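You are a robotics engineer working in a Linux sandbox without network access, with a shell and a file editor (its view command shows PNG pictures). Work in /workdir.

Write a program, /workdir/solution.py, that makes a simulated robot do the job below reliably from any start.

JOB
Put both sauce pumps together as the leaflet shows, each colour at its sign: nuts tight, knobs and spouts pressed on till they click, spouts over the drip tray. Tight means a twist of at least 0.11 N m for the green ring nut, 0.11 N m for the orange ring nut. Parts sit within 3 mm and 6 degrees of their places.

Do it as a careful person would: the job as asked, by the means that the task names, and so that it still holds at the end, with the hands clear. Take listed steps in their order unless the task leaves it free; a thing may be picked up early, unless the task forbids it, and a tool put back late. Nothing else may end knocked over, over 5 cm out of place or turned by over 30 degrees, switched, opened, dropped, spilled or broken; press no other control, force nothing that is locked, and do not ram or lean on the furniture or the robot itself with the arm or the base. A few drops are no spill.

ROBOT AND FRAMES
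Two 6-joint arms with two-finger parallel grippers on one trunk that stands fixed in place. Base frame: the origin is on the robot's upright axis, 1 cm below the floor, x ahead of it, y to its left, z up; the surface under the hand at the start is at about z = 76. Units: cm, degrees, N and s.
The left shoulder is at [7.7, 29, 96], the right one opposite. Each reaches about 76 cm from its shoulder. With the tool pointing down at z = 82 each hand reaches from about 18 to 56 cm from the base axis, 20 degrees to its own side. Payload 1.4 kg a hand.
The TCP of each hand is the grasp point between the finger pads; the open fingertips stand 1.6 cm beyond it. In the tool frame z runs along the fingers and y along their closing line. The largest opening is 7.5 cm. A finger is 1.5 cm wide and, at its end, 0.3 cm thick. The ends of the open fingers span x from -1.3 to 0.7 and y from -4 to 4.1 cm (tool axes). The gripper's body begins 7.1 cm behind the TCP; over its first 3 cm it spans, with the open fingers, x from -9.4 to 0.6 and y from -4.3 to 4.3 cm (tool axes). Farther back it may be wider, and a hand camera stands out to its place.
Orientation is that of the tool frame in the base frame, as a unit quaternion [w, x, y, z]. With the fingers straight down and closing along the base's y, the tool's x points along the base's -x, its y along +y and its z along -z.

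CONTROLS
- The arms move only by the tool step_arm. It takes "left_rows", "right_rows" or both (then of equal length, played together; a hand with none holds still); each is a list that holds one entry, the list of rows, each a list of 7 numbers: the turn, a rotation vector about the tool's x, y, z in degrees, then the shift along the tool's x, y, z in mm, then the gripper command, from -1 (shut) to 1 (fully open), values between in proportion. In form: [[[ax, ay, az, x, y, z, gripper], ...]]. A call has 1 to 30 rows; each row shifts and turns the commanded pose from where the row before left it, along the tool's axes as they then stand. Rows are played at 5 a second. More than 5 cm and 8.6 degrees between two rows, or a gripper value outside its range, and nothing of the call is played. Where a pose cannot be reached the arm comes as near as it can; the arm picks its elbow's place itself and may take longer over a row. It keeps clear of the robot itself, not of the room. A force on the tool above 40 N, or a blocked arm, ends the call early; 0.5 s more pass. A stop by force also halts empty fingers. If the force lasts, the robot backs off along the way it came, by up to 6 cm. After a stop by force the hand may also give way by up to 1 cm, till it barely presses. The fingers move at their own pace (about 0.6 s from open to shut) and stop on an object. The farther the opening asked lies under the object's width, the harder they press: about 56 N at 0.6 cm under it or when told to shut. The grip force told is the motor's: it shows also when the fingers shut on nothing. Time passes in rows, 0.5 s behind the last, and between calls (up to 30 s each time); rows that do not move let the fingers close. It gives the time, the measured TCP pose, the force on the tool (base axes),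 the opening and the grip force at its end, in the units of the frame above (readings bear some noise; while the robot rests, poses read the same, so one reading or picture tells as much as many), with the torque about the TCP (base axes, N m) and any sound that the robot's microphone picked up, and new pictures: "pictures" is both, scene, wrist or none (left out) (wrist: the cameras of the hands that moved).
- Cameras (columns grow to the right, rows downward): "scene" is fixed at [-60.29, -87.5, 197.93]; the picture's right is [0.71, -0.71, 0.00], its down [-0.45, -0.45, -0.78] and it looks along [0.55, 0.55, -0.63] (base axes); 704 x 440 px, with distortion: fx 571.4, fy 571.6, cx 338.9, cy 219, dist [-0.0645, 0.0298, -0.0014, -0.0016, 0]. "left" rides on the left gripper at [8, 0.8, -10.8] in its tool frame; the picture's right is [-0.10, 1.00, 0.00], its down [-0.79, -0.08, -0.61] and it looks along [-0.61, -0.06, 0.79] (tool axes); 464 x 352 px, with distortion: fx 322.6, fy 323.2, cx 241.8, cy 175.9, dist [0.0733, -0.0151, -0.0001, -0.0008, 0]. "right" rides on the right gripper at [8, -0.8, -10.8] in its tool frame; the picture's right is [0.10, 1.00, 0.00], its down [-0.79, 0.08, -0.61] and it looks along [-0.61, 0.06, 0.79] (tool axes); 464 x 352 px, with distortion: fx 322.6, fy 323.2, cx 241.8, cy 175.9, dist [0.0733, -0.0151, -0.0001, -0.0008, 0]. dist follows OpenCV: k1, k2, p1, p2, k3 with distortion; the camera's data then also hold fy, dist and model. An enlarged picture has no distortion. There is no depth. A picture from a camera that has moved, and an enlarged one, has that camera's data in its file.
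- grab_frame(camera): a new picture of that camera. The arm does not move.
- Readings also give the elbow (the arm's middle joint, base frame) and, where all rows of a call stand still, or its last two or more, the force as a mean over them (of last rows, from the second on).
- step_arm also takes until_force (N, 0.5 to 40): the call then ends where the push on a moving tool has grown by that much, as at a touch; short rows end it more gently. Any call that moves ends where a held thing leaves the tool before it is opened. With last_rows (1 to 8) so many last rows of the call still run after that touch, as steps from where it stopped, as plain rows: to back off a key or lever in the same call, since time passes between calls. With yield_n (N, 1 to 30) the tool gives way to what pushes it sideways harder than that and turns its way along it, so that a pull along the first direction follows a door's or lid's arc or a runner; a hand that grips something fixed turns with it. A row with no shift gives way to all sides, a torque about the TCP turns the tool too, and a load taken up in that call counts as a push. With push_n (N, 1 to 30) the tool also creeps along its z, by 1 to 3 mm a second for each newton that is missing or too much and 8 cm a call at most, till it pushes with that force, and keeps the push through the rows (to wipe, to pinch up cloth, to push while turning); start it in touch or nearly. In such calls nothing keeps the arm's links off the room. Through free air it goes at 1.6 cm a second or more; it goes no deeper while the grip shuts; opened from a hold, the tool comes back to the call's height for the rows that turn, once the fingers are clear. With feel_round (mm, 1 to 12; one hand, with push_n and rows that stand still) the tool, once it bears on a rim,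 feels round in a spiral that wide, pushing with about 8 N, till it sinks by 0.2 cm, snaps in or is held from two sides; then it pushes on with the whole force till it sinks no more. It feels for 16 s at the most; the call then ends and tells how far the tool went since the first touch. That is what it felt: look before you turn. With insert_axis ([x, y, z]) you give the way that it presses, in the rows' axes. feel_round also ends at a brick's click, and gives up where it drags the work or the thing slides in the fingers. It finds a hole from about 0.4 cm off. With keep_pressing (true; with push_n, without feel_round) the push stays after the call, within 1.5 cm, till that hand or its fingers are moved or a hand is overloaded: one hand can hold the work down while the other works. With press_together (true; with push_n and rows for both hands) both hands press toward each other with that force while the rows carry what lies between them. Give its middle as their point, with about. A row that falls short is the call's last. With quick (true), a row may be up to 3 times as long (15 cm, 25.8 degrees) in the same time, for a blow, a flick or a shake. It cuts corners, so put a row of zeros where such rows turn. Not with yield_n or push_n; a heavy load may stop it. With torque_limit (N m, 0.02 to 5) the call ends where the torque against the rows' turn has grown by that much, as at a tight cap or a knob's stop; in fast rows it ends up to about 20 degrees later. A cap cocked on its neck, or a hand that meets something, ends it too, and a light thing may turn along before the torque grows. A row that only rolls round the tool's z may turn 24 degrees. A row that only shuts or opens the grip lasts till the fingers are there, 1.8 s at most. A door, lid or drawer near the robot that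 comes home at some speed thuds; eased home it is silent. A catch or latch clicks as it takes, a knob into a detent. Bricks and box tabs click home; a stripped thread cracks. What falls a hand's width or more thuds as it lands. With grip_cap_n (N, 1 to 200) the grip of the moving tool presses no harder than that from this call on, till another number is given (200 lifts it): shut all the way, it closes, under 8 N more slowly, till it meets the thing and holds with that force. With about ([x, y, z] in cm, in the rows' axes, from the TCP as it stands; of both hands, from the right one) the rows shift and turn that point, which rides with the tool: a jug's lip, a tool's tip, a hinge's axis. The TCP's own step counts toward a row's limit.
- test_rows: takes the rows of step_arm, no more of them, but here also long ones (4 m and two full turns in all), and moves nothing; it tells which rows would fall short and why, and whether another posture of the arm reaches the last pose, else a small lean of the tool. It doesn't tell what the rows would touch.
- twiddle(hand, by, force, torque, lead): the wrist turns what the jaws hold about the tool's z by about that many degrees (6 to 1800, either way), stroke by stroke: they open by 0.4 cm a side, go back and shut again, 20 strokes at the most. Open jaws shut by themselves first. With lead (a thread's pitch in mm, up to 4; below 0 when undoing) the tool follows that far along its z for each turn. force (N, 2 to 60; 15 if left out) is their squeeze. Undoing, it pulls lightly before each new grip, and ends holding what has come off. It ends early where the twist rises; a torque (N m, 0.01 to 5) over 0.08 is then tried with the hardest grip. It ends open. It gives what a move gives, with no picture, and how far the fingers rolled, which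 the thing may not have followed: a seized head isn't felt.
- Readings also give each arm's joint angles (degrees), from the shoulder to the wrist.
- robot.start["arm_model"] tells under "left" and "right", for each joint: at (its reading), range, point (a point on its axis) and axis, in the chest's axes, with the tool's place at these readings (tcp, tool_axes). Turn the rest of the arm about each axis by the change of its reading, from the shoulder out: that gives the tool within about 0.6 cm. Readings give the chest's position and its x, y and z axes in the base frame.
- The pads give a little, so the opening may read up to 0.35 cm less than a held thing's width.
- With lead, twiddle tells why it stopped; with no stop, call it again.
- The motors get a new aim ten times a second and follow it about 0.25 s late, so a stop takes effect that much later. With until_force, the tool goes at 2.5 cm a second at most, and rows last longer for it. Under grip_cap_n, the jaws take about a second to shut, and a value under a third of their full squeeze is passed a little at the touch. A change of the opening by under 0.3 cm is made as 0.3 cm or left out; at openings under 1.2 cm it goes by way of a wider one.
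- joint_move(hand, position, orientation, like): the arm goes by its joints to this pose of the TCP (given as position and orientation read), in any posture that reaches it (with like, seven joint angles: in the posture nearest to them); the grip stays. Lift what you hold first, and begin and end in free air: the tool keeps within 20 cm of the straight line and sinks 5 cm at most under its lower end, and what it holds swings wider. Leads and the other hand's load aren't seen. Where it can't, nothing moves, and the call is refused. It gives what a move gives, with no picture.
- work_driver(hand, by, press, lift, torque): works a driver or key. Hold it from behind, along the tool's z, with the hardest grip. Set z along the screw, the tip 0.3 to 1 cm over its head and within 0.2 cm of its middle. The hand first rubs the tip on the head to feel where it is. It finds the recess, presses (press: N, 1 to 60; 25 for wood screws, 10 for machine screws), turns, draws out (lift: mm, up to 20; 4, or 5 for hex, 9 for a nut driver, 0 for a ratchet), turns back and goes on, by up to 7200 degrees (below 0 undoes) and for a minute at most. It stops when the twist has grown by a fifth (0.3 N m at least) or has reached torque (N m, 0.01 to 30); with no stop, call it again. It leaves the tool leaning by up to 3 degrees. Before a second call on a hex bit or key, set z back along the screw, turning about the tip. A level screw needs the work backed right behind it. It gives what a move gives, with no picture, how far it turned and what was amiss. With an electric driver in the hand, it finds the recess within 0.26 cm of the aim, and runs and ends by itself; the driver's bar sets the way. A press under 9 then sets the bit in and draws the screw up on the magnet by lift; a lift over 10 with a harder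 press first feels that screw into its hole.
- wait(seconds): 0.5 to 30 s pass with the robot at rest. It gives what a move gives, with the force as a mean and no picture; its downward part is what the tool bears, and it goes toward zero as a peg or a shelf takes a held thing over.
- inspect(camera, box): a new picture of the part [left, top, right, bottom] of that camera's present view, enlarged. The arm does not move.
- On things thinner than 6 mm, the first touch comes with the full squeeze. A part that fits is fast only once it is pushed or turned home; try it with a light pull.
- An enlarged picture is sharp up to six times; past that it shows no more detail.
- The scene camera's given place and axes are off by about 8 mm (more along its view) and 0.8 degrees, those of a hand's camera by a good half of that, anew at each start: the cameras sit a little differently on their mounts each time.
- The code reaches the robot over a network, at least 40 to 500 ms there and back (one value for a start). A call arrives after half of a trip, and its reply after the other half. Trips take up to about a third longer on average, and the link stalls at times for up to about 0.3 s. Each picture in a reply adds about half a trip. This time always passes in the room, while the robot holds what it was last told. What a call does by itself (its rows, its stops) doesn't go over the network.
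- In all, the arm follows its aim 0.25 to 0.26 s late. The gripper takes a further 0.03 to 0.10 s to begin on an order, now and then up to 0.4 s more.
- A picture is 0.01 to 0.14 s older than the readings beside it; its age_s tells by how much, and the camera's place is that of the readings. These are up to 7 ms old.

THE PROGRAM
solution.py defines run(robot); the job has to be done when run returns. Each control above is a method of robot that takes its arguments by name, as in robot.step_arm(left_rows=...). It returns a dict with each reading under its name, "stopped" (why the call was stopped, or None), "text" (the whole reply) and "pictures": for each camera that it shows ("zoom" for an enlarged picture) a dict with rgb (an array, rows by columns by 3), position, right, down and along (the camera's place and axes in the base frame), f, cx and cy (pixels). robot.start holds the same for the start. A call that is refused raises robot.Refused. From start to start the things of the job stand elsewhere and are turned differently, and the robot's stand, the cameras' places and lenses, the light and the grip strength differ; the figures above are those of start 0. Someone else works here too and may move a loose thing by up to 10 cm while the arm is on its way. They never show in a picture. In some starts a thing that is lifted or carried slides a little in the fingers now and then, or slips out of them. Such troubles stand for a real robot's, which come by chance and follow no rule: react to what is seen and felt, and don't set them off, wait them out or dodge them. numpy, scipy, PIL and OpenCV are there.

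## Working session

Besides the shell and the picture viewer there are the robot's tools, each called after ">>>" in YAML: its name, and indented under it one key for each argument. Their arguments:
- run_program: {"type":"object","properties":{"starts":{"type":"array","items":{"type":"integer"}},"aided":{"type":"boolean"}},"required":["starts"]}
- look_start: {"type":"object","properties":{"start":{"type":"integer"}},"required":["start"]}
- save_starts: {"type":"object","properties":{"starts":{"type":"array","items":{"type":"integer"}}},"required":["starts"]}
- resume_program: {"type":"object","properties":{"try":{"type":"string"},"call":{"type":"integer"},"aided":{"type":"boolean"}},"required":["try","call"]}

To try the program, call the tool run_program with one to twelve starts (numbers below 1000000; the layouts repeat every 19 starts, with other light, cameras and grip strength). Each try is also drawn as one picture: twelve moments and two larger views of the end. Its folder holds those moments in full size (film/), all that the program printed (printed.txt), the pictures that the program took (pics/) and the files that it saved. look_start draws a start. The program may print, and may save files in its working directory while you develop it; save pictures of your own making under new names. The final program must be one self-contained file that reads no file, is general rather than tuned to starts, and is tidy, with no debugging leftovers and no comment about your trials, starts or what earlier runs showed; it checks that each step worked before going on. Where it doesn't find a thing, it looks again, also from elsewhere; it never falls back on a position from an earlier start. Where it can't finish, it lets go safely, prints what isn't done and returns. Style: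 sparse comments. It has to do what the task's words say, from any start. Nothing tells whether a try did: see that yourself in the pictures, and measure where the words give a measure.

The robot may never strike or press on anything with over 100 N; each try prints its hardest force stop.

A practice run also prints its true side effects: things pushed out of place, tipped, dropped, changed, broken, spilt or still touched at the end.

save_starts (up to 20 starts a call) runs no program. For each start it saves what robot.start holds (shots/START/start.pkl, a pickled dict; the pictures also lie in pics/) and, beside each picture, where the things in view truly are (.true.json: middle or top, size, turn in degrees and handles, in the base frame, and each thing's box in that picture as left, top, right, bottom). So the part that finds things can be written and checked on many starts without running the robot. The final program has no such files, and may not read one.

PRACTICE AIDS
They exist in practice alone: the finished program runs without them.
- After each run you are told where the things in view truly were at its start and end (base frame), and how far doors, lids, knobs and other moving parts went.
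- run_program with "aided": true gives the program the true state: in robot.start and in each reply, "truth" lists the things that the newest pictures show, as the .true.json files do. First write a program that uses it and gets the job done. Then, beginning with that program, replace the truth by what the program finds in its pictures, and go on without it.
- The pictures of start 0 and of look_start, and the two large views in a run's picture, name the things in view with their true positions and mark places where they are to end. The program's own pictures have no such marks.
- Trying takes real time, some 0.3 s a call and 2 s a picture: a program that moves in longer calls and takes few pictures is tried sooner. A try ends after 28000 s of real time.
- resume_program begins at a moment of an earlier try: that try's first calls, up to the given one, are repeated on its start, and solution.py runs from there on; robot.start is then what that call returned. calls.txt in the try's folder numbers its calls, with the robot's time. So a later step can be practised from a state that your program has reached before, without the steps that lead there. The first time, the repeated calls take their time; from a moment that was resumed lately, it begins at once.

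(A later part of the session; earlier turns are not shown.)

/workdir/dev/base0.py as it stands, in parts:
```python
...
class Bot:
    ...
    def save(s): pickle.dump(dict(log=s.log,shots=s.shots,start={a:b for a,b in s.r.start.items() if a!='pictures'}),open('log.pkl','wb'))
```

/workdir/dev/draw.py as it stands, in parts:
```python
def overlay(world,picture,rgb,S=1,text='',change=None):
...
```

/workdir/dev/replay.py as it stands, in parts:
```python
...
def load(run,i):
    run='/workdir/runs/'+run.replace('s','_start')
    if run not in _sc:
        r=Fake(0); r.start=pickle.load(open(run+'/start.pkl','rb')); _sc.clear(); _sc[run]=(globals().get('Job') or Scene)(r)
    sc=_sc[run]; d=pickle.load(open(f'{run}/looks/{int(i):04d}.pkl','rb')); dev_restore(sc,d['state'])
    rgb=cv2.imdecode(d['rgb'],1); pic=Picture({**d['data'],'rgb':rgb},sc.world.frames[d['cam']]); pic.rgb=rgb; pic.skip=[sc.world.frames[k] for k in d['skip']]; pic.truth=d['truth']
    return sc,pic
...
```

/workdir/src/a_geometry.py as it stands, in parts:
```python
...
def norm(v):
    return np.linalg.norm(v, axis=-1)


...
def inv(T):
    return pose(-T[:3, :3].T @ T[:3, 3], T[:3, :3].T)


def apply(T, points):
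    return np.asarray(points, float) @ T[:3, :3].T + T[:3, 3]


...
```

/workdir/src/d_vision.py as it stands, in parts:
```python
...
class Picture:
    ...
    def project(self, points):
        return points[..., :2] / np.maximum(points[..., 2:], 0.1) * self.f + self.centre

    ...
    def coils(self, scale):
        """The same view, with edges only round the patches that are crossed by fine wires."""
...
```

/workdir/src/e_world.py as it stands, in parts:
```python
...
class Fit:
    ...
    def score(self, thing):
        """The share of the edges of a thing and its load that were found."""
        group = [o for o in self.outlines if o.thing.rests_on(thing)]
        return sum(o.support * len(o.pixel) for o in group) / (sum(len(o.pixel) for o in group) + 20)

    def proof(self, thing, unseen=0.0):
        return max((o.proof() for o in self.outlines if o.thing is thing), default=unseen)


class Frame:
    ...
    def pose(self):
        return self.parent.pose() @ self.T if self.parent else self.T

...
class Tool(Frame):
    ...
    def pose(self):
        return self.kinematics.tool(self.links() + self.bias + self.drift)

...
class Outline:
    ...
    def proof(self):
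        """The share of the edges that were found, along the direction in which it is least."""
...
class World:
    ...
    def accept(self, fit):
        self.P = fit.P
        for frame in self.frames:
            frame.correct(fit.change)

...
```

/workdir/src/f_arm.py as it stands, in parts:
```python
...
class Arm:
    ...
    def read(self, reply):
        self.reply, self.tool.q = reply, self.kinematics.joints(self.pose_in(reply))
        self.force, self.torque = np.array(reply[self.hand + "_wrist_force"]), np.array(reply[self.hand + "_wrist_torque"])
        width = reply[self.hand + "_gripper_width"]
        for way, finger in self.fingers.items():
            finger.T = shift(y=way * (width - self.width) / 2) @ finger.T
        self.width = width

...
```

```bash
cd /workdir && cat src/f_arm.py src/b_shapes.py
```

```text
# ---------------------------------------------------------------- moving an arm

FULL_OPENING = 7.5
PAD = shift(z=1.0)
STIFFNESS = np.array([80, 80, 80, 17, 17, 17])
RUN_UP = np.radians([0.8, 1.2, 1.2, 1.3, 1.5, 1.5])


class Trouble(Exception):
    pass


def raised(T, height):
    return shift(z=height) @ T


def line(A, B, step=3.0):
    d = between(A, B)
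    n = int(max(norm(d[:3]) / step, np.degrees(norm(d[3:])) / (2 * step))) + 1
    return [nudged(A, d * i / n) for i in range(1, n + 1)]


class Arm:
    """Drives the true hand along a path, leading each joint by as much as its friction holds it back."""

    def __init__(self, robot, world, hand):
        self.robot, self.world, self.hand, self.side = robot, world, hand, SIDE[hand]
        self.kinematics = Kinematics(robot.start, hand)
        self.command = self.pose_in(robot.start)
        self.tool = Tool(world, hand + " hand", self.kinematics, self.kinematics.joints(self.command))
        lens = robot.start["pictures"][hand]
        axes = Rotation.from_matrix(np.transpose([lens["right"], lens["down"], lens["along"]])).as_matrix()
        mount = inv(self.command) @ pose(lens["position"], axes)
        self.camera = Frame(world, hand + " camera", self.tool, mount, play(0.4, 0.4, 0.6, 0.6))
        self.view = Picture(lens, self.camera)
        self.fingers = {way: Frame(world, hand + " finger", self.tool, shift(), play(0.02, 0.02, 1.5, 1.5), finger_shape(way))
                        for way in (1, -1)}
        self.width, self.opening, self.sighted = 0.0, FULL_OPENING, False
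        self.friction, self.partner = np.radians([0.3, 0.7, 0.7, 0.7, 0.6, 0.4]), None
        self.extreme, self.aim = self.tool.q, self.tool.q
        self.read(robot.start)

    def pose_in(self, reply):
        quaternion = np.roll(reply[self.hand + "_orientation"], -1)
        return pose(reply[self.hand + "_position"], Rotation.from_quat(quaternion).as_matrix())

    def read(self, reply):
        self.reply, self.tool.q = reply, self.kinematics.joints(self.pose_in(reply))
        self.force, self.torque = np.array(reply[self.hand + "_wrist_force"]), np.array(reply[self.hand + "_wrist_torque"])
        width = reply[self.hand + "_gripper_width"]
        for way, finger in self.fingers.items():
            finger.T = shift(y=way * (width - self.width) / 2) @ finger.T
        self.width = width

    def send(self, commands, **options):
        rows = []
        for command in commands:
            for T in line(self.command, command, 4.2):
                d, self.command = between(self.command, T), T
                rows.append(np.r_[np.degrees(d[3:]), 10 * d[:3], 2 * self.opening / FULL_OPENING - 1].tolist())
        for i in range(0, len(rows), 30):
            self.read(self.robot.step_arm(**{self.hand + "_rows": [rows[i:i + 30]]}, **options))
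            if norm(between(self.partner.pose_in(self.reply), self.partner.pose_in(self.partner.reply))) > 0.08:
                self.partner.read(self.reply)
            if self.reply["stopped"]:
                self.command, self.aim = self.pose_in(self.reply), self.tool.q
                raise Trouble(self.reply["stopped"])

    def run(self, joints, free=True, strain=0.0):
        """In free air, where the joints come to rest also tells where the command truly is."""
        tool, before, commands = self.tool, self.tool.links(), []
        for q, extra in zip(joints, np.broadcast_to(strain, (len(joints), 6))):
            tool.way = np.where((self.extreme - q) * tool.way > np.radians(0.1), -tool.way, tool.way)
            self.extreme, self.aim = np.where((q - self.extreme) * tool.way > 0, q, self.extreme), q
            commands.append(self.led(q + extra))
        self.send(commands)
        if free:
            error = tool.links() - self.aim
            sliding = ((tool.links() - np.vstack([before, joints])) * tool.way).max(0) > np.radians(0.25)
            self.command = self.led(self.aim + (sliding | (error * tool.way < 0)) * (error - 0.5 * np.clip(error, -0.003, 0.003)))

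    def led(self, q):
        return self.kinematics.tool(q + self.tool.way * (self.friction + self.tool.backlash))

    def follow(self, path, free=True):
        self.run([self.tool.joints(T) for T in path], free)

    def goal(self):
        return self.kinematics.tool(self.aim + self.tool.bias + self.tool.drift)

    def move(self, T, step=3.0, free=True):
        self.follow(line(self.goal(), T, step), free)

    def gauge_friction(self):
        middle, lags = self.aim, []
        for way in (1, -1):
            swing = way * np.radians([2.5, 3, -3, 3, 3, 3])
            self.run([middle - swing] * 2 + list(np.linspace(middle - swing, middle, 10)), free=False)
            lags.append((self.kinematics.joints(self.command) - self.tool.q) * self.tool.way)
        self.friction = np.clip(np.mean(lags, 0), 0.002, 0.06)
        self.command = self.led(self.tool.links())

    def settle(self, T, tolerance, point=(0, 0, 1)):
        """Eases down to T with every joint already sliding the way it must go on down."""
        q, above = self.tool.joints(T), self.tool.joints(raised(T, 1.2))
        start = above - np.where(q - above > -1e-3, RUN_UP, -RUN_UP)
        for attempt in range(4):
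            self.run([self.tool.joints(raised(self.goal(), 0.8)), start] + [q + (start - q) * s * s for s in np.linspace(1, 0, 11)])
            error = apply(self.tool.pose(), point) - apply(T, point)
            if norm(error * [1, 1, 0.4]) < tolerance * (1 + 0.2 * attempt):
                return

    def grip(self, opening, force=None):
        self.opening = min(opening, FULL_OPENING)
        self.send([self.command] * (6 if force else 3), **({"grip_cap_n": force} if force else {}))

    def strain(self, T, point, force, twist=0.0):
        """How far the joints must be led past T to push down at a point and twist about the vertical."""
        J = self.kinematics.jacobian(self.kinematics.joints(T), pose(point))
        return np.array([0, 0, -force / 100, 0, 0, twist]) @ J / STIFFNESS

    def bear(self, T, point, force, radius=0.0, twist=0.0):
        """Presses straight down at a point of the hand at T, rubbing round and twisting about it if asked."""
        circle = ring(radius, 0, 8)
        rub = [*circle, *(k * circle[i] for i in (0, 2) for k in (1, 0.3, -0.3, -1))] if radius else []
        path = [pose(point + step) @ turn(Z, twist * np.sin(1.2 * i)) @ pose(-point) @ T for i, step in enumerate(rub)]
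        self.run([self.tool.joints(P) for P in [T] * 2 + path + [T] * 2], False, self.strain(T, point, force))

    def margin(self, T):
        return self.kinematics.margin(self.tool.joints(T))

    def bones(self, q):
        ends = [frame[:3, 3] for frame in self.kinematics.frames(q)[2:5]] + list(apply(self.kinematics.tool(q), [(4, 0, -12), (0, 0, -3)]))
        return np.vstack([np.linspace(a, b, 8) for a, b in zip(ends, ends[1:])])

    def apart(self, T):
        """How far this arm, with its hand at T, is from the other."""
        return norm(self.bones(self.tool.joints(T))[:, None] - self.partner.bones(self.partner.tool.q)).min()

    def obstacles(self, ignore=()):
        things = [thing for thing in self.world.things() if not thing.rests_on(self.tool) and thing not in ignore]
        return np.vstack([apply(thing.pose(), thing.shape.cloud) for thing in things])

    def room(self, T, cloud, opening=None, load=True):
        """The gap between the hand at T, with what it holds, and anything else."""
        bodies = [(T, self.tool.shape, 0.7)]
        bodies += [(T @ shift(y=way * (opening or self.width) / 2), f.shape, 0) for way, f in self.fingers.items()]
        bodies += [(T @ part.T, part.shape, 0) for part in self.world.things() if load and isinstance(part, Part) and part.parent is self.tool]
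        cloud, gap = cloud[norm(cloud - apply(T, (-2, 0, -6))) < 22], 3.0
        for B, shape, spare in bodies:
            local = apply(inv(B), cloud)
            for solid in shape.solids:
                near = local[norm(local - solid.centre) < solid.radius + 4]
                height = apply(B, solid.points)[:, 2].min() - self.world.table.T[2, 3]
                gap = min(gap, solid.distance(near).min(initial=height) - spare)
        return gap

    def travel(self, T):
        """Goes up, across and down, no higher than is needed; from under the leaflet it draws back first."""
        here, cloud = self.goal(), self.obstacles()
        levels, at_start = min(here[2, 3], T[2, 3]) + np.arange(0, 30, 1.5), self.room(here, cloud)
        for gap, back, level in itertools.product((2.0, 1.0, 0.4, -0.5), (0, 2.5, 6), levels):
            start = shift(-back) @ here
            A, B = (raised(P, max(0, level - P[2, 3])) for P in (start, T))
            away, across = line(here, start, 2) + line(start, A, 2), [A] + line(A, B, 2.5) + [B]
            demands = [(P, gap) for P in [B] + across] + [(P, min(gap, at_start - 0.3, 0.7)) for P in away]
            if all(self.margin(P) > -2 and self.apart(P) > 19 and self.room(P, cloud) > least for P, least in demands):
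                break
        else:
            raise Trouble(f"no clear way for the {self.hand} hand")
        self.follow(away + across)
        if B[2, 3] > T[2, 3] + 0.1:
            self.move(T, 1.5)

    def viewpoint(self, target, distance, yaw, lean, row=0.42):
        """A free and reachable pose, as near these angles as may be, with the target well in view."""
        cloud, ray = self.obstacles(), self.view.rays(self.view.centre[None] * [1, row])[0]
        offers = itertools.product(range(-60, 61, 10), range(-30, 41, 10), (0, 4, 8, 14))
        for swing, tip, farther in sorted(offers, key=lambda offer: norm(np.multiply(offer, [1, 1, 3]))):
            T = tool_pose(target, yaw + swing, lean + tip) @ pose(-apply(self.camera.T, ray * (distance + farther)))
            if self.margin(T) > 3 and T[0, 3] > 20 and self.apart(T) > 23 and self.room(T, cloud) > 2.5:
                return T
        raise Trouble(f"no place for the {self.hand} hand to look from")

    def heading(self, point):
        x, y = point[:2] - self.kinematics.shoulder[:2]
        return np.degrees(np.arctan2(y, x))

    def picture(self, points=None, border=1.5):
        """A picture from this hand's camera, enlarged round the points if any are given."""
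        size = self.view.size
        low, span = np.zeros(2), size
        if points is not None:
            seen = apply(inv(self.camera.pose()), points)
            pixels = np.clip(self.view.project(seen), 0, size)
            span = np.ptp(pixels, axis=0) + 2 * border * self.view.f / seen[:, 2].mean()
            span = size * np.clip((span / size).max(), 0.2, 1)
            low = np.clip((pixels.min(0) + pixels.max(0) - span) / 2, 0, size - span)
        reply = self.robot.inspect(camera=self.hand, box=np.r_[low, low + span].astype(int).tolist())
        self.tool.wander()
        self.partner.tool.wander()
        unsure = [self.partner] if self.sighted else [self, self.partner]
        return Picture(reply["pictures"]["zoom"], self.camera, [finger for arm in unsure for finger in arm.fingers.values()])


POCKET_X, POCKET_Y, HOLE_X, SOCKET_X = 3.4, 4.8, 2.2, -4.0


def station_shape():
    s = Shape(spacing=0.3)
    s.floor(-10.1, 10.1, -9.2, 9.2, 0, 0.85)
    s.floor(-9.4, -3.8, -8.6, 8.6, 0.85, 1.47)
    s.shade, bars = 1, 1.06 * np.arange(-7, 8)
    for way, end in ((1, -4.25), (-1, -8.85)):
        s.add([[end, y, 1.47] for y in bars], way * Y)
        s.add([[x, y - 0.165 * way, 1.47] for y in bars for x in (-8.3, -6.5, -4.8)], way * X)
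    s.shade, s.slack = 0, 0.05
    for y, colour in ((POCKET_Y, GREEN), (-POCKET_Y, ORANGE)):
        pocket = POCKET_X - 6.5, POCKET_X + 6.5, y - 3.3, y + 3.3
        s.material = ANY
        s.walls(*pocket, 0.85, 4.5, 0.3)
        s.frame(*pocket, 4.5, 0.3)
        s.posts(*pocket, 0.85, 4.5, 0.4)
        s.material = colour
        s.box(-3.14, -3.1, y - 3, y + 3, 2.26, 4.26)
        s.line((-3.14, y - 3, 2.26), (-3.14, y + 3, 2.26))
    return s


def stand_shape():
    s = Shape()
    s.body(corners(16.8, 20, -24, 24, 13.3), corners(16.8, 20, -24, 24, 15.5), corners(26, 27, -24, 24, 42))
    s.box(29, 30, -24, 24, 0, 13.3)
    return s


def tray_shape(side):
    s = Shape(BROWN, 0.6)
    for x, y, r, z in ((0, -6.8, 2.0, 1.2), (0, 0, 1.6, 1.0), (2.5, 10.4, 1.01, 2.4), (-9, -7.3, 1.02, 0.3)):
        s.cylinder(r, 0, z, x, side * y, z > 0.5)
        s.circle(r, z, x, side * y)
    outline = -14.0, 20.75, *sorted([-11.25 * side, 13.67 * side])
    s.slack = 0.1
    s.floor(*outline, -0.5, 0)
    s.walls(*outline, 0, 0.85, 0.4)
    s.frame(*outline, 0.85, 2)
    s.frame(*outline, -0.4, 2)
    return s


def jar_shape(colour):
    s = Shape(GREY, 0.25)
    s.walls(-6, 6, -2.8, 2.8, 0, 8.5, 0.3, 0.2)
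    s.box(-5.8, 5.8, -2.6, 2.6, 0, 8.3)
    for foot in corners(-5.72, 5.72, -2.52, 2.52, 0):
        s.limbs(s.spread(foot, foot + 8.5 * Z, 0.4), Z, 0.28)
    s.shade = 1
    s.frame(-6, 6, -2.8, 2.8, 8.5, 0.4)
    s.shade = -1
    s.frame(-5.7, 5.7, -2.5, 2.5, 8.5, 0.3)
    s.shade, s.slack = 0, 0.06
    s.frame(-6, 6, -2.8, 2.8, 0.12, 0.5)
    return s


def lid_shape(colour):
    s = Shape(colour)
    plate = -6.1, 6.1, -2.9, 2.9
    s.box(*plate, 0.72, 1.5)
    s.box(-5.5, 5.5, -2.3, 2.3, 0, 0.72)
    s.frame(*plate, 0.72)
    s.frame(*plate, 1.5)
    s.posts(*plate, 0.72, 1.5)
    s.hole(1.56, 1.5, HOLE_X)
    for x in (HOLE_X - 2.4, HOLE_X + 2.1):
        s.box(x, x + 0.3, -2, 2, 1.5, 1.9)
    s.cylinder(1.18, 1.5, 2.8, SOCKET_X)
    s.circle(1.18, 1.5, SOCKET_X)
    s.circle(1.18, 2.8, SOCKET_X)
    return s


def barrel_shape(colour):
    s = Shape()
    s.cylinder(1.5, 0.3, 7.9)
    s.material = colour
    s.box(-2, 2, -2, 2, 7.9, 8.32)
    s.frame(-2, 2, -2, 2, 7.9)
    s.frame(-2, 2, -2, 2, 8.32)
    s.cylinder(1.49, 8.32, 9.68)
    s.circle(1.49, 8.32)
    s.circle(1.49, 9.68)
    s.hole(1.18, 9.68)
    return s


def ball_shape(colour):
    return Sphere(0.8)


def spring_shape(colour):
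    s = Shape()
    s.wiry, s.slack, s.shade = True, 0.04, 1
    s.cylinder(1.08, 0, 4.0, outline=False)
    for z, way in ((0.05, 1), (3.95, -1)):
        s.circle(1.1, z)
        s.add(s.spread((0, 0, 0), (0, 0, 4), 0.2), way * Z, 1.09, 0, 1)
    return s


def piston_shape(colour):
    s = Shape(colour)
    s.cylinder(1.12, 0.2, 1.25)
    s.circle(1.12, 1.25)
    s.material = ANY
    s.cylinder(0.5, 1.4, 8.35)
    s.cone(0.5, 8.35, 0.35, 8.5, outline=False)
    s.circle(0.5, 8.35)
    s.circle(0.35, 8.5)
    return s


def nut_shape(colour):
    s = Shape(colour)
    s.hole(0.54, 1.7)
    s.slack = 0.04
    s.cylinder(1.95, 0, 1.7)
    s.circle(1.95, 0.08)
    s.circle(1.95, 1.66)
    return s


def collar_shape(colour):
    s = Shape(GREY)
    s.cylinder(1.1, 0, 1.6)
    s.circle(1.1, 0.08)
    s.shade = 1
    s.circle(1.1, 1.6)
    s.hole(0.62, 1.6)
    return s


def knob_shape(colour):
    s = Shape(colour)
    s.cylinder(1.69, 0.2, 1.93)
    s.circle(1.69, 0.24)
    s.circle(1.69, 1.93)
    arc = np.linspace(0.05, 0.52, 12)
    radii, heights = 3.27 * np.sin(arc), 3.27 * np.cos(arc) - 0.87
    s.limbs(np.outer(heights, Z), Z, radii, 1 / np.tan(arc))
    s.body(ring(1.69, 1.93, 16), ring(1.1, 2.21, 16), ring(0.4, 2.37, 16))
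    return s


def spout_shape(colour):
    s = Shape()
    s.cylinder(0.58, 0.3, 4.55)
    s.limbs(s.spread((-1.08, 0, 5.6), (-3.92, 0, 5.6), 0), X, 0.58)
    s.body(ring(0.58, -1.08, 12, 5.6)[:, ::-1], ring(0.58, -3.92, 12, 5.6)[:, ::-1])
    arc = np.linspace(0.1, np.pi / 2 - 0.1, 8)
    for x, way in ((-1.08, 1), (-3.92, -1)):
        out, along = np.c_[way * np.cos(arc), 0 * arc, np.sin(arc)], np.c_[-way * np.sin(arc), 0 * arc, np.cos(arc)]
        s.limbs([x, 0, 4.52] + 1.08 * out, along, 0.58)
        s.body(ring(0.55, x, 12, 5.6)[:, ::-1], ring(0.55, 4.55, 12, x + 1.08 * way))
    s.material = colour
    s.cylinder(0.69, 3.76, 4.62, -5)
    s.cone(0.42, 3.17, 0.69, 3.76, -5)
    s.circle(0.69, 4.62, -5)
    s.circle(0.42, 3.17, -5)
    return s


def finger_shape(side):
    def section(x0, x1, thick, z):
        return corners(x0, x1, 0, side * thick, z)

    s = Shape()
    s.body(section(-0.75, 0.65, 0.3, 1.6), section(-4.1, 0.8, 0.8, -2.1))
    s.body(section(-4.1, 0.8, 0.8, -2.1), section(-7.2, 0.9, 1.8, -4.7))
    s.body(section(-7.2, 0.9, 1.8, -4.7), section(-9.3, 0.9, 2.1, -5.4), section(-9.3, 0.9, 2.4, -6.4))
    s.shade, s.fringe = -side, 0.3
    outline = np.array([[0.76, 0.64, -1.1], [0.65, 0.26, 1.6], [0.65, 0, 1.6], [-0.75, 0, 1.6], [-2.4, 0.05, -0.2]])
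    for a, b in zip(outline * [1, side, 1], outline[1:] * [1, side, 1]):
        s.line(a, b, 0.1)
    return s


def hand_shape():
    s = Shape()
    s.fringe = 0.5
    s.box(-9.4, 0.8, -4.3, 4.3, -8.2, -6.2)
    s.cylinder(3.0, -15, -8.2, -4.4, outline=False)
    s.box(-2, 8, -1.8, 1.8, -13, -11.4)
    s.body(ring(1.6, -2, 8, 8.8, -11.6)[:, [0, 2, 1]], ring(1.6, 2, 8, 8.8, -11.6)[:, [0, 2, 1]])
    s.cylinder(7.0, -20, -14.5, -4.4, outline=False)
    return s
```

```bash
cd /workdir && cat dev/hooks.py dev/x_first.py dev/replay.py ed.py lg.sh see.py; ls dev
```

```text
# ================================================================ DEV HOOKS
import pickle,time,os,sys,traceback
from PIL import Image
np.set_printoptions(precision=2,suppress=True,linewidth=200)
class DEV: calls=0; scene=None; n=0; truth=None; t0=time.time(); last=None
class Spy:
    def __init__(s,r): s._r=r; s.start=r.start; s.Refused=r.Refused
    def __getattr__(s,name):
        f=getattr(s._r,name)
        def g(**k):
            r=f(**k); DEV.calls+=1
            if r.get('truth'): DEV.truth=r['truth']
            if 'time_s' in r: DEV.last=r
            if name=='step_arm' and max(r['left_wrist_torque'][2],r['right_wrist_torque'][2])>0.17: print('   twist',r['left_wrist_torque'][2],r['right_wrist_torque'][2])
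            ex=[l for l in r['text'].split('\n') if l and not l.startswith(('left_','right_','chest','time_s','left joints','right joints','truth'))] if name!='inspect' else []
            ex=[l for l in ex if not ('rows' in l and 'played' in l and len(l)<40)]
            if ex or r.get('stopped'): print(f'   [{DEV.calls}] {name}:',r.get('stopped'),ex)
            return r
        return g
def dev_state(sc):
    w=sc.world; ix={f:i for i,f in enumerate(w.frames)}
    simple=lambda o:{k:(v.copy() if isinstance(v,np.ndarray) else v) for k,v in o.__dict__.items() if isinstance(v,(np.ndarray,float,int,bool,np.floating,np.bool_))}
    return dict(P=w.P.astype(np.float64),frames=[(ix.get(f.parent),simple(f)) for f in w.frames],arms=[simple(a) for a in sc.arms],calls=DEV.calls)
def dev_restore(sc,st):
    w=sc.world; w.P=st['P'].copy()
    for f,(p,d) in zip(w.frames,st['frames']): f.parent=None if p is None else w.frames[p]; f.__dict__.update({k:v for k,v in d.items() if k!='height'})
    for a,d in zip(sc.arms,st['arms']): a.__dict__.update(d)
    DEV.calls=st['calls']
_pi=Picture.__init__
def _pinit(s,data,*a):
    _pi(s,data,*a); s.data={k:v for k,v in data.items() if k!='rgb'}; s.rgb=np.asarray(data['rgb']); s.call=DEV.calls; s.saved=False; s.truth=DEV.truth
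Picture.__init__=_pinit
_fit=World.fit
def _wfit(s,pictures,skip=(),change=None,width=1.0):
    for picture in pictures:
      if DEV.scene and not picture.saved:
        picture.saved=True; os.makedirs('looks',exist_ok=True); st=dev_state(DEV.scene)
        pickle.dump(dict(state=st,data=picture.data,cam=s.frames.index(picture.camera),skip=[s.frames.index(f) for f in [*skip,*picture.skip]],rgb=cv2.imencode('.png',picture.rgb)[1],truth=picture.truth),open(f'looks/{picture.call:04d}.pkl','wb'))
    DEV.pics=pictures
    return _fit(s,pictures,skip,change,width)
World.fit=_wfit
def short(f): return ''.join(x[:1] if i==0 and ' ' in f.name else x[:4] for i,x in enumerate(f.name.split()))
_acc=World.accept
def _wacc(s,fit):
    _acc(s,fit)
    for p in DEV.pics if DEV.scene else ():
        print(f'   look {p.call} {p.camera.name[0]} x{p.f/332:.1f}',' '.join(f'{short(o.thing)}:{o.support*100:.0f}' for o in fit.outlines if o.picture is p))
        Image.fromarray(overlay(s,p,p.rgb,1,f'{p.call} {p.camera.name[0]}')).save(f'looks/{p.call:04d}.jpg',quality=88)
World.accept=_wacc
def pp(T): return f'{T[:3,3]} yaw {yaw_of(T):.1f} tilt {tilt_of(T):.1f}'
def dev_wrap(cls,name,fmt=None):
    f=getattr(cls,name)
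    def g(s,*a,**k):
        r=f(s,*a,**k); print(f'  {name}[{DEV.calls}]',fmt(s,r,*a,**k) if fmt else ''); return r
    setattr(cls,name,g)
dev_wrap(Arm,'gauge_friction',lambda s,r:f'{np.degrees(s.friction)}')
dev_wrap(Arm,'settle',lambda s,r,T,tol,point=(0,0,1):f'err {apply(s.tool.pose(),point)-apply(T,point)} F {s.force}')
dev_wrap(Arm,'travel',lambda s,r,T:f'{s.hand} to {T[:3,3]} err {s.tool.pose()[:3,3]-T[:3,3]} q {np.degrees(s.tool.q).round()}')

def checkpoint(sc,tag):
    os.makedirs('cp',exist_ok=True); pickle.dump(dict(state=dev_state(sc),last={k:v for k,v in DEV.last.items() if k!='pictures'}),open(f'cp/{DEV.calls:04d}.pkl','wb')); print(f'== {tag} @call {DEV.calls} t={DEV.last["time_s"]:.0f} real={time.time()-DEV.t0:.0f}')
def dev_job(robot):
    spy=Spy(robot)
    if 'FROM' in globals():
        d='/workdir/runs/'+FROM[0].replace('s','_start',1); spy.start=pickle.load(open(d+'/start.pkl','rb'))
    pickle.dump(spy.start,open('start.pkl','wb'))
    sc=DEV.scene=Job(spy)
    if 'FROM' in globals():
        f=f'{d}/cp/{FROM[1]:04d}.pkl'; c=pickle.load(open(f if os.path.exists(f) else f.replace('/cp/','/looks/'),'rb')); dev_restore(sc,c['state']); DEV.last=c.get('last',{'time_s':0})
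    return sc
dev_wrap(Arm,'grip',lambda s,r,*a,**k:f'{s.hand} {a} width {s.width} F {s.force} grip {s.reply[s.hand+"_finger_force"]}')
dev_wrap(Arm,'move',lambda s,r,T,*a,**k:f'{s.hand} err {s.tool.pose()[:3,3]-T[:3,3]} F {s.force} M {s.torque}')
dev_wrap(Scene,'sees',lambda s,r,arm,part,*a:f'{part.name} {r} {pp(part.pose())}')
dev_wrap(Scene,'spot',lambda s,r,arm,t,*a:f'{t.name} {r} {pp(t.pose())}')
dev_wrap(Job,'plan',lambda s,r,part:f'{part.name} {r.arm.hand} cost {r.cost:.0f} lean {180-tilt_of(r.pick):.0f} yaw {wrap(yaw_of(r.pick)+180):.0f} spin {r.spin}')
dev_wrap(Job,'sight',lambda s,r,arm,part:f'{part.name} {r.score(part):.2f} off {pp(inv(part.seat()@turn(Z,part.spin))@part.pose())}'+(f' pad {apply(part.T,part.kind.pad)}' if part.parent is arm.tool else ''))

dev_wrap(Arm,'bear',lambda s,r,T,p,*a:f'{a} d {apply(s.tool.pose()@inv(T),p)-p} F {s.force} M {s.torque}')
dev_wrap(Job,'work_in',lambda s,r,arm,part,g:f'{r} rise {part.rise():.2f} goal {g:.2f} miss {part.miss():.2f}')
dev_wrap(Job,'stroke',lambda s,r,*a:f'{r[[0,-1]]}')
dev_wrap(Job,'check_grip',lambda s,r,arm,p:f'rise {p.rise():.2f}')
dev_wrap(Job,'check_seat',lambda s,r,arm,p:f'{p.name} {pp(inv(p.seat())@p.pose())}')
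dev_wrap(Job,'press',lambda s,r,arm,p:f'{r}')
def tr(*names): return ' | '.join(f"{t['name'].split()[-1]} {t['centre']} y{t['yaw']:.0f} t{t['tilt']}" for t in DEV.truth or [] if any(n in t['name'] for n in names))
def run(robot):
    try:
        sc=dev_job(robot)
        if 'FROM' not in globals(): sc.survey()
        exec(globals().get('PRE',''))
        for part in sc.parts[A:B]:
            checkpoint(sc,part.name); sc.install(part)
        checkpoint(sc,'end')
        for arm in sc.arms: sc.park(arm)
    except Exception: traceback.print_exc(file=sys.stdout)
    print('real',time.time()-DEV.t0); print(' '*3000)
exec(open('/workdir/dev/lib.py').read()); exec(open('/workdir/dev/fake.py').read())
_h=open('/workdir/dev/hooks.py').read()
class DEV: calls=0
exec(_h[_h.index('def dev_state'):_h.index('_pi=Picture')]); exec(_h[_h.index('def short'):_h.index('_acc=')]); exec(_h[_h.index('def pp('):_h.index('def dev_wrap')])
_sc={}
def load(run,i):
    run='/workdir/runs/'+run.replace('s','_start')
    if run not in _sc:
        r=Fake(0); r.start=pickle.load(open(run+'/start.pkl','rb')); _sc.clear(); _sc[run]=(globals().get('Job') or Scene)(r)
    sc=_sc[run]; d=pickle.load(open(f'{run}/looks/{int(i):04d}.pkl','rb')); dev_restore(sc,d['state'])
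    rgb=cv2.imdecode(d['rgb'],1); pic=Picture({**d['data'],'rgb':rgb},sc.world.frames[d['cam']]); pic.rgb=rgb; pic.skip=[sc.world.frames[k] for k in d['skip']]; pic.truth=d['truth']
    return sc,pic
def looks(run): return sorted(int(f[-8:-4]) for f in glob.glob('/workdir/runs/'+run.replace('s','_start')+'/looks/*.pkl'))
def loadcp(run,i):
    sc,_=load(run,looks(run)[0]); dev_restore(sc,pickle.load(open('/workdir/runs/'+run.replace('s','_start')+f'/cp/{i:04d}.pkl','rb'))['state']); return sc
def why(sc,arm,T,opening=None,ignore=()):
    return {th.name:round(float(r),2) for th in sc.world.things() if not th.rests_on(arm.tool) and th not in ignore for r in [arm.room(T,apply(th.pose(),th.shape.cloud),opening)] if r<0.7}
# usage inside python: from ed import sub; sub('f_arm', old, new)
import glob
def path(n): 
    g=glob.glob(f'/workdir/src/{n}*.py') or glob.glob(f'/workdir/dev/{n}*.py'); assert len(g)==1,g; return g[0]
def sub(n,old,new,count=1):
    p=path(n); s=open(p).read(); assert s.count(old)>=1 and (count!=1 or s.count(old)==1),(n,s.count(old),old[:60]); open(p,'w').write(s.replace(old,new))
def redo(n,name,new,cls=None):
    """replace a def (method or function) by name"""
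    import ast
    p=path(n); s=open(p).read(); t=ast.parse(s); L=s.split('\n')
    scope=[c for c in t.body if isinstance(c,ast.ClassDef) and c.name==cls][0] if cls else t
    f=[x for x in ast.walk(scope) if isinstance(x,(ast.FunctionDef,ast.ClassDef)) and x.name==name]; assert len(f)==1,(name,len(f)); f=f[0]
    a=min([f.lineno]+[d.lineno for d in f.decorator_list])-1
    L[a:f.end_lineno+(0 if new.strip() else 1)]=new.strip('\n').split('\n') if new.strip() else []; open(p,'w').write('\n'.join(L))
#!/bin/bash
# lg.sh RUN FROMPATTERN [grep -v pattern] [width]
f=runs/${1/s/_start}/printed.txt
sed -n "/$2/,\$p" $f | grep -v '^ *$' | grep -v '^ *[~^]*$' | grep -Ev "${3:-XXXX}" | sed -E "s/ +/ /g; s/(l|r)fing:[0-9]+ //g" | cut -c1-${4:-170}
# python3 see.py COLS SCALE run:ids ...   (id with r suffix = raw picture)
import sys,pickle,cv2,numpy as np,glob
from PIL import Image
ims=[]
for a in sys.argv[3:]:
    run,ids=a.split(':'); run=run.replace('s','_start')
    for i in ids.split(','):
        f=f'/workdir/runs/{run}/looks/{int(i.rstrip("r")):04d}'
        im=cv2.imdecode(pickle.load(open(f+'.pkl','rb'))['rgb'],1) if i.endswith('r') or not glob.glob(f+'.jpg') else np.array(Image.open(f+'.jpg'))
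        im=cv2.resize(im,None,fx=float(sys.argv[2]),fy=float(sys.argv[2]),interpolation=cv2.INTER_AREA if float(sys.argv[2])<1 else cv2.INTER_CUBIC)
        cv2.putText(im,f'{run[4:]} {i}',(3,12),0,0.4,(255,255,0),1,cv2.LINE_AA); ims.append(im)
cols=int(sys.argv[1]); H,W=ims[0].shape[:2]; m=np.zeros((H*((len(ims)+cols-1)//cols),W*cols,3),np.uint8)
for k,i in enumerate(ims): m[k//cols*H:k//cols*H+H,k%cols*W:k%cols*W+W]=i
Image.fromarray(m).save('/tmp/m.png')
a_geometry_old.py
armfit.py
ba.py
ba1.pkl
ba2.pkl
base0.py
draw.py
fake.py
hooks.py
kin0.py
lib.py
replay.py
shapes_fit.py
sights.py
t1.py
t2.py
x_body.py
x_desc.py
x_first.py
x_nut.py
x_peek.py
x_survey.py
```

```bash
cd /workdir && ./lg.sh 026s2 '== orange ball' 'XXX' 150 | head -24; echo; ./lg.sh 026s5 '== green jar' 'XXX' 150 | head -20; echo; ./lg.sh 026s3 'gauge' 'travel' 190 | head -60
```

```text
== orange ball @call 259 t=544 real=592
 plan[259] orange ball right cost 13 lean 25 yaw 30 spin 345
 travel[260] left to [ 31.54 33.83 103. ] err [ 0.22 0.02 -0.06] q [11. -3. 6. 78. -3. 6.]
 move[262] right err [-0.07 -0.12 0.14] F [ 0.6 -0.2 1. ] M [-0.03 0.05 -0.01]
 travel[262] right to [ 38.58 -16.26 80.98] err [-0.07 -0.12 0.14] q [24. 18. 36. 9. 4. -9.]
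 look 263 r x2.0 stat:57 otray:78 oball:73 ospri:67
 sees[263] orange ball True [ 38.99 -16.01 75.23] yaw -0.0 tilt 0.0
 settle[264] err [-0.08 0.12 -0.13] F [-0.8 -0.1 0.7]
 look 265 r x1.9 stat:55 otray:75 oball:73 ospri:63
 sees[265] orange ball True [ 39. -15.99 75.24] yaw -0.0 tilt 0.0
 move[266] right err [-0.11 0.03 -0.06] F [0.8 0.3 1.4] M [-0.01 0.02 0.01]
 grip[267] right (0, 15) width 1.98 F [-0.2 -0.1 -1.7] grip 15.5
Trouble: the orange ball is not in the right hand.
Traceback (most recent call last):
 File "solution.py", line 1674, in run
 checkpoint(sc,part.name); sc.install(part)
 File "solution.py", line 1567, in install
 return self.attempt(part)
 File "solution.py", line 1556, in attempt
 arm = next((arm for arm in self.arms if part.parent is arm.tool), None) or self.fetch(part)
 File "solution.py", line 1401, in fetch
 self.check_grip(arm, part)
 File "solution.py", line 1627, in g
 r=f(s,*a,**k); print(f' {name}[{DEV.calls}]',fmt(s,r,*a,**k) if fmt else ''); return r

== green jar @call 46 t=106 real=101
 plan[46] green jar left cost 48 lean 30 yaw -8 spin 0
 travel[47] right to [ 38.73 -35.54 103. ] err [-0. 0.14 0.3 ] q [ -7. 14. -15. 76. 1. -13.]
 move[49] left err [-0.13 0.06 -0.98] F [ 2.9 -1. 0.1] M [-0.01 0.04 0.01]
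 travel[49] left to [62.38 13.9 87.23] err [-0.13 0.06 -0.98] q [-16. 64. -54. 52. 6. -12.]
 look 50 l x1.1 stat:82 gtray:79 gjar:87 glid:82
 sees[50] green jar True [65.27 13.53 74.59] yaw -7.8 tilt 0.1
 settle[53] err [-0.14 0.1 -0.13] F [-0.6 0.5 -0.1]
 look 54 l x1.1 stat:83 gtray:82 gjar:84 glid:79
 sees[54] green jar True [65.26 13.52 74.6 ] yaw -7.8 tilt 0.2
 move[55] left err [ 0.35 -0.21 1.2 ] F [ 0.2 -0.2 1.5] M [-0.04 0.03 -0.02]
Trouble: the left hand met something at the green jar.
Traceback (most recent call last):
 File "solution.py", line 1674, in run
 checkpoint(sc,part.name); sc.install(part)
 File "solution.py", line 1567, in install
 return self.attempt(part)
 File "solution.py", line 1556, in attempt
 arm = next((arm for arm in self.arms if part.parent is arm.tool), None) or self.fetch(part)
 File "solution.py", line 1396, in fetch

 gauge_friction[4] [0.33 0.52 0.53 0.5 0.38 0.52]
 look 6 l x1.0 gtray:81 gjar:82 glid:61
 spot[6] green tray True [30.61 39.45 75.63] yaw 3.6 tilt 0.0
 look 8 l x1.0 lfing:76
 look 10 l x1.0 gtray:82 gjar:83 glid:75 gbarr:2 gpist:69 gnut:66 gknob:78 gspou:56
 look 12 l x1.0 gtray:66 gjar:80 glid:60 gbarr:5 gspri:8 gpist:72 gnut:83 gcoll:76 gknob:79 gspou:46
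 look 14 l x1.0 gtray:82 gjar:83 glid:76 gbarr:0 gpist:65 gspou:44
 look 16 l x1.0 gtray:76 gjar:79 glid:80 gbarr:4 gspri:18 gpist:69 gcoll:74 gknob:73 gspou:62
 look 18 l x1.0 stat:59
 spot[18] station True [39.06 17.07 75.01] yaw 1.2 tilt 0.0
 gauge_friction[21] [0.11 0.4 0.61 0.46 0.52 0.29]
 look 23 r x1.0 otray:73 ojar:69 olid:65 obarr:70 ospri:0 opist:70 oknob:60 ospou:48
 spot[23] orange tray True [35.22 -6.24 75.73] yaw 8.0 tilt 0.0
 look 25 r x1.0 rfing:78
 look 27 r x1.0 otray:70 ojar:80 olid:63 obarr:69 ospri:45 opist:66 oknob:61 ospou:66
 look 29 r x1.0 otray:67 ojar:76 olid:64 obarr:68 ospri:5 opist:73 onut:65 ocoll:73 oknob:76 ospou:57
 look 31 r x1.0 otray:75 ojar:79 olid:70 obarr:71 opist:71
 look 33 r x1.0 otray:69 ojar:71 olid:59 obarr:70 ospri:11 opist:68 ocoll:77 oknob:75
 look 35 r x1.0 stat:67
 spot[35] station True [39.38 17.64 74.97] yaw 2.5 tilt 0.0
 look 38 l x1.0 stat:62 gtray:74 gjar:83 glid:67 gpist:70 gknob:72 gspou:50 otray:78 ojar:67
 look 39 l x2.5 stat:25 gbarr:84 otray:75
 sees[39] green barrel True [22.59 18.08 74.83] yaw 87.4 tilt 0.2
 look 41 l x1.0 stat:53 gtray:75 glid:69 gpist:65 gcoll:82 gknob:68 gspou:68
 look 42 l x4.5 gtray:72 gspri:60 gcoll:69
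 sees[42] green spring True [20.93 36.91 75.57] yaw 0.1 tilt 0.2
 look 45 r x1.0 stat:73 gtray:65 otray:70 ojar:67 olid:69 obarr:65 opist:64 ocoll:68 oknob:78 ospou:66
 look 47 r x1.0 stat:54 gbarr:70 otray:72 ojar:73 olid:61 obarr:62 opist:73 onut:74 ocoll:65 oknob:66
 look 49 r x1.0 stat:65 gtray:71 gjar:58 gbarr:73 otray:67 ojar:81 obarr:68 opist:66
 look 51 r x1.0 stat:76 gjar:0 gbarr:73 otray:69 ojar:80 olid:55 obarr:71 opist:66 oknob:56
 sees[52] orange spring False [33.18 9.68 76.55] yaw -0.0 tilt 0.1
 look 54 r x1.0 stat:76 otray:81 ojar:58 obarr:66 opist:65 onut:75 ocoll:64 oknob:76 ospou:67
 look 56 r x1.0 stat:67 gtray:67 gjar:50 gbarr:49 gspou:25 otray:72 ojar:56 obarr:59 opist:54 onut:80 ocoll:72 oknob:66 ospou:60
 look 58 r x1.0 stat:71 otray:81 ojar:81 olid:69 obarr:74 opist:58 ospou:43
 look 60 r x1.0 stat:68 gtray:71 otray:71 ojar:79 olid:78 obarr:75 opist:64
 look 62 r x1.0 stat:74 gtray:65 otray:71 ojar:63 olid:68 obarr:64 opist:63 onut:37 ocoll:63 oknob:75 ospou:61
 look 64 r x1.0 stat:53 gbarr:68 otray:71 ojar:74 olid:62 obarr:64 opist:73 onut:74 ocoll:64 oknob:76
 look 66 r x1.0 stat:66 gtray:73 gjar:56 gbarr:73 otray:69 ojar:81 obarr:68 opist:68
 look 68 r x1.0 stat:76 gjar:0 gbarr:72 otray:69 ojar:79 olid:54 obarr:72 opist:68 oknob:56
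 sees[69] orange spring False [33.28 10.85 76.66] yaw 0.0 tilt 0.1
 look 71 r x1.0 stat:79 otray:79 ojar:59 obarr:65 opist:59 onut:72 ocoll:67 oknob:78 ospou:62
 sees[72] orange spring False [32.98 -8.06 75.66] yaw -0.0 tilt 0.0
 look 74 r x1.0 stat:68 gtray:65 gjar:40 gbarr:55 otray:72 ojar:53 obarr:65 opist:59 onut:80 ocoll:72 oknob:68 ospou:59
 look 76 r x1.0 stat:75 otray:83 ojar:80 olid:70 obarr:72 opist:61 ospou:43
 look 78 r x1.0 stat:68 gtray:69 otray:69 ojar:79 olid:79 obarr:77 opist:69
Traceback (most recent call last):
 File "solution.py", line 1671, in run
 if 'FROM' not in globals(): sc.survey()
 File "solution.py", line 1274, in survey
 self.seek(part)
 File "solution.py", line 1293, in seek
 raise Trouble(f"the {part.name} was not found")
<run_path>.Trouble: the orange spring was not found
real 183.8960998058319
```

```bash
cd /workdir && ./lg.sh 026s7 'spot.*station' 'travel' 130 | grep -E 'spri|Trouble' | head -30; python3 see.py 3 1.0 026s3:27r,29r,33r,47r,54r,72r
```

```text
 look 29 r x1.0 otray:64 ojar:5 olid:67 obarr:6 ospri:22 opist:75 onut:77 ocoll:73 oknob:75 ospou:41
 look 33 r x1.0 otray:67 ojar:8 olid:74 obarr:9 ospri:9 opist:72 ocoll:71 oknob:76 ospou:68
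 look 52 l x3.6 gtray:71 gspri:65
 sees[52] green spring True [45.24 18. 74.58] yaw -0.0 tilt 0.1
 sees[60] orange spring False [43.3 -7.13 75.62] yaw -0.0 tilt 0.1
 raise Trouble(f"the {part.name} was not found")
<run_path>.Trouble: the orange spring was not found
```

View /tmp/m.png

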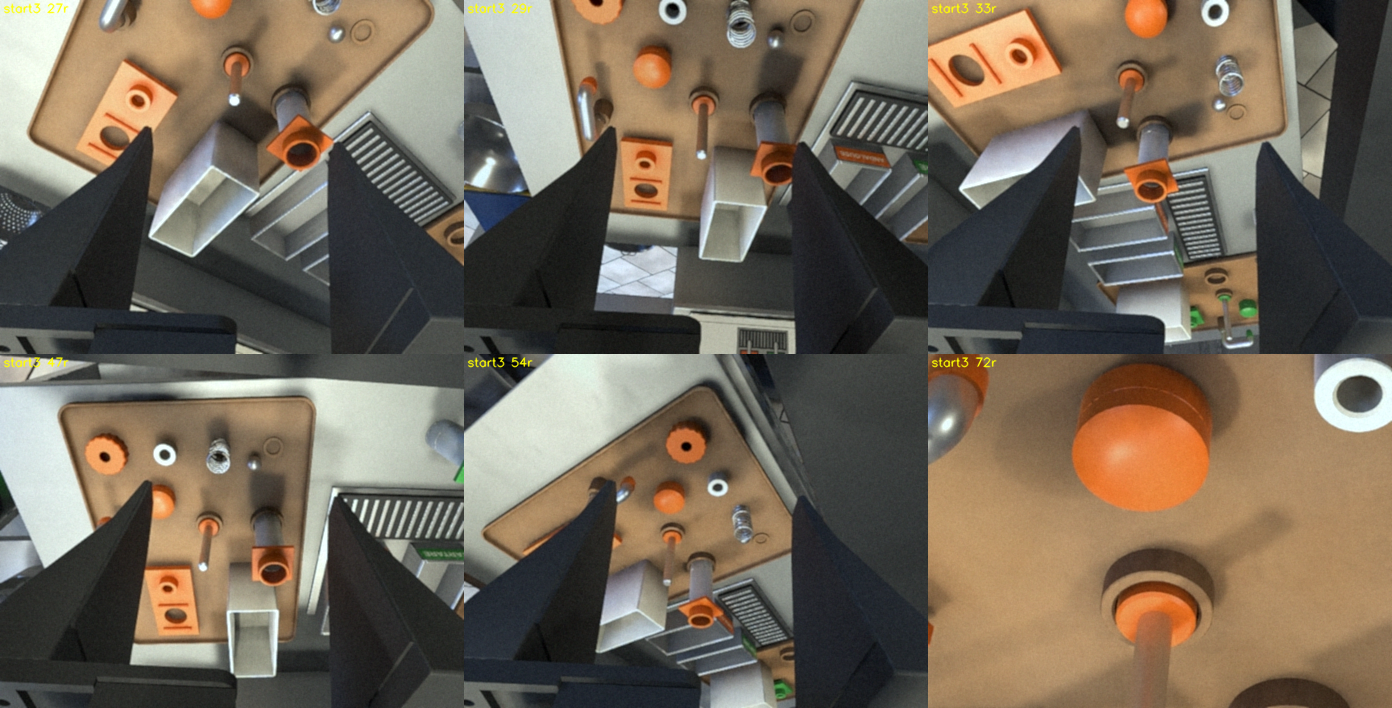

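```bash
cd /workdir && cat dev/lib.py dev/fake.py dev/draw.py | head -60; cat > e.py <<'E'
exec(open('/workdir/dev/replay.py').read())
ims=[]
for run,i in (('026s3',29),('026s3',33),('026s3',27),('026s7',29),('026s7',33),('026s3',16)):
    sc,pic=load(run,i); part=sc.parts[9 if i>20 else 8]
    fit=sc.fit(pic); sc.world.accept(fit)
    seen=apply(inv(pic.camera.pose()),apply(part.pose(),(0,0,2))); u,v=pic.project(seen).astype(int)
    c=pic.coils(pic.f/norm(seen)); g=np.clip(np.hypot(c.gx,c.gy)*4000,0,255).astype(np.uint8)
    ov=overlay(sc.world,pic,pic.rgb,1,'')
    row=[cv2.resize(np.pad(a,((50,50),(50,50),(0,0)))[v+10:v+90,u+10:u+90],None,fx=3,fy=3,interpolation=cv2.INTER_NEAREST) for a in (pic.rgb,g,ov)]
    ims.append(np.vstack(row)); print(run,i,fit.proof(part),fit.score(part))
Image.fromarray(np.hstack(ims)).save('/tmp/m.png')
E
python3 e.py
```

```text
import pickle,sys,json,glob,time,os
from PIL import Image
for _f in sorted(glob.glob('/workdir/src/*.py')): exec(compile(open(_f).read(),_f,'exec'))
np.set_printoptions(precision=2,suppress=True,linewidth=200)
exec(open('/workdir/dev/draw.py').read())
def quatT(p,q): return pose(p,Rotation.from_quat([*q[1:],q[0]]).as_matrix())
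def montage(ims,cols,out='/tmp/m.png'):
    H=max(i.shape[0] for i in ims);W=max(i.shape[1] for i in ims); m=np.zeros((H*((len(ims)+cols-1)//cols),W*cols,3),np.uint8)
    for k,i in enumerate(ims): m[k//cols*H:k//cols*H+i.shape[0],k%cols*W:k%cols*W+i.shape[1]]=i
    Image.fromarray(m).save(out)
# crude offline robot: perfect tracking, start pictures only -> syntax and planning checks
class Fake:
    class Refused(Exception): pass
    def __init__(s,n):
        s.start=pickle.load(open(f'/workdir/shots/{n}/start.pkl','rb')); s.r={k:v for k,v in s.start.items() if k!='pictures'}; s.r['stopped']=None; s.r['text']=''
    def step_arm(s,**k):
        for h in SIDE:
            if h+'_rows' in k:
                T=quatT(s.r[h+'_position'],s.r[h+'_orientation'])
                assert 0<len(k[h+'_rows'][0])<=30
                for row in k[h+'_rows'][0]:
                    assert norm(np.array(row[:3]))<8.6 and norm(np.array(row[3:6]))<50
                    T=nudged(T,np.r_[np.array(row[3:6])/10,np.radians(row[:3])])
                s.r[h+'_position']=T[:3,3]; s.r[h+'_orientation']=np.roll(Rotation.from_matrix(T[:3,:3]).as_quat(),1); s.r[h+'_gripper_width']=3.75*(row[6]+1)
        return dict(s.r)
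    def inspect(s,camera,box): return dict(pictures={'zoom':s.start['pictures'][camera]},text='')
def overlay(world,picture,rgb,S=1,text='',change=None):
    im=cv2.resize(np.asarray(rgb),None,fx=S,fy=S,interpolation=cv2.INTER_CUBIC)
    for o,m in world.outlines(picture,world.locate(change),world.things()):
        off,q=picture.crossings(o.pixel,o.normal,o.floor,m,o.shade)
        t=(q*np.exp(-(off/o.floor[:,None])**2/3)).sum(1)
        for p,k in zip((o.pixel+.5)*S-.5,t): cv2.circle(im,(int(p[0]*16),int(p[1]*16)),10,(0,255,255) if k>0.1 else (255,0,255),-1,cv2.LINE_AA,4)
    cv2.putText(im,text,(3,im.shape[0]-6),0,0.45,(255,255,0),1,cv2.LINE_AA)
    return im
026s3 29 0.044726301917095694 0.038880423603026563
026s3 33 0.04087742634236404 0.08133086348685375
026s3 27 0.36400446598235714 0.21798563064783502
026s7 29 0.19908698239939818 0.15538346584346494
026s7 33 0.04160363412651699 0.06392636087097696
026s3 16 0.12733358298306197 0.13017107661467414
```

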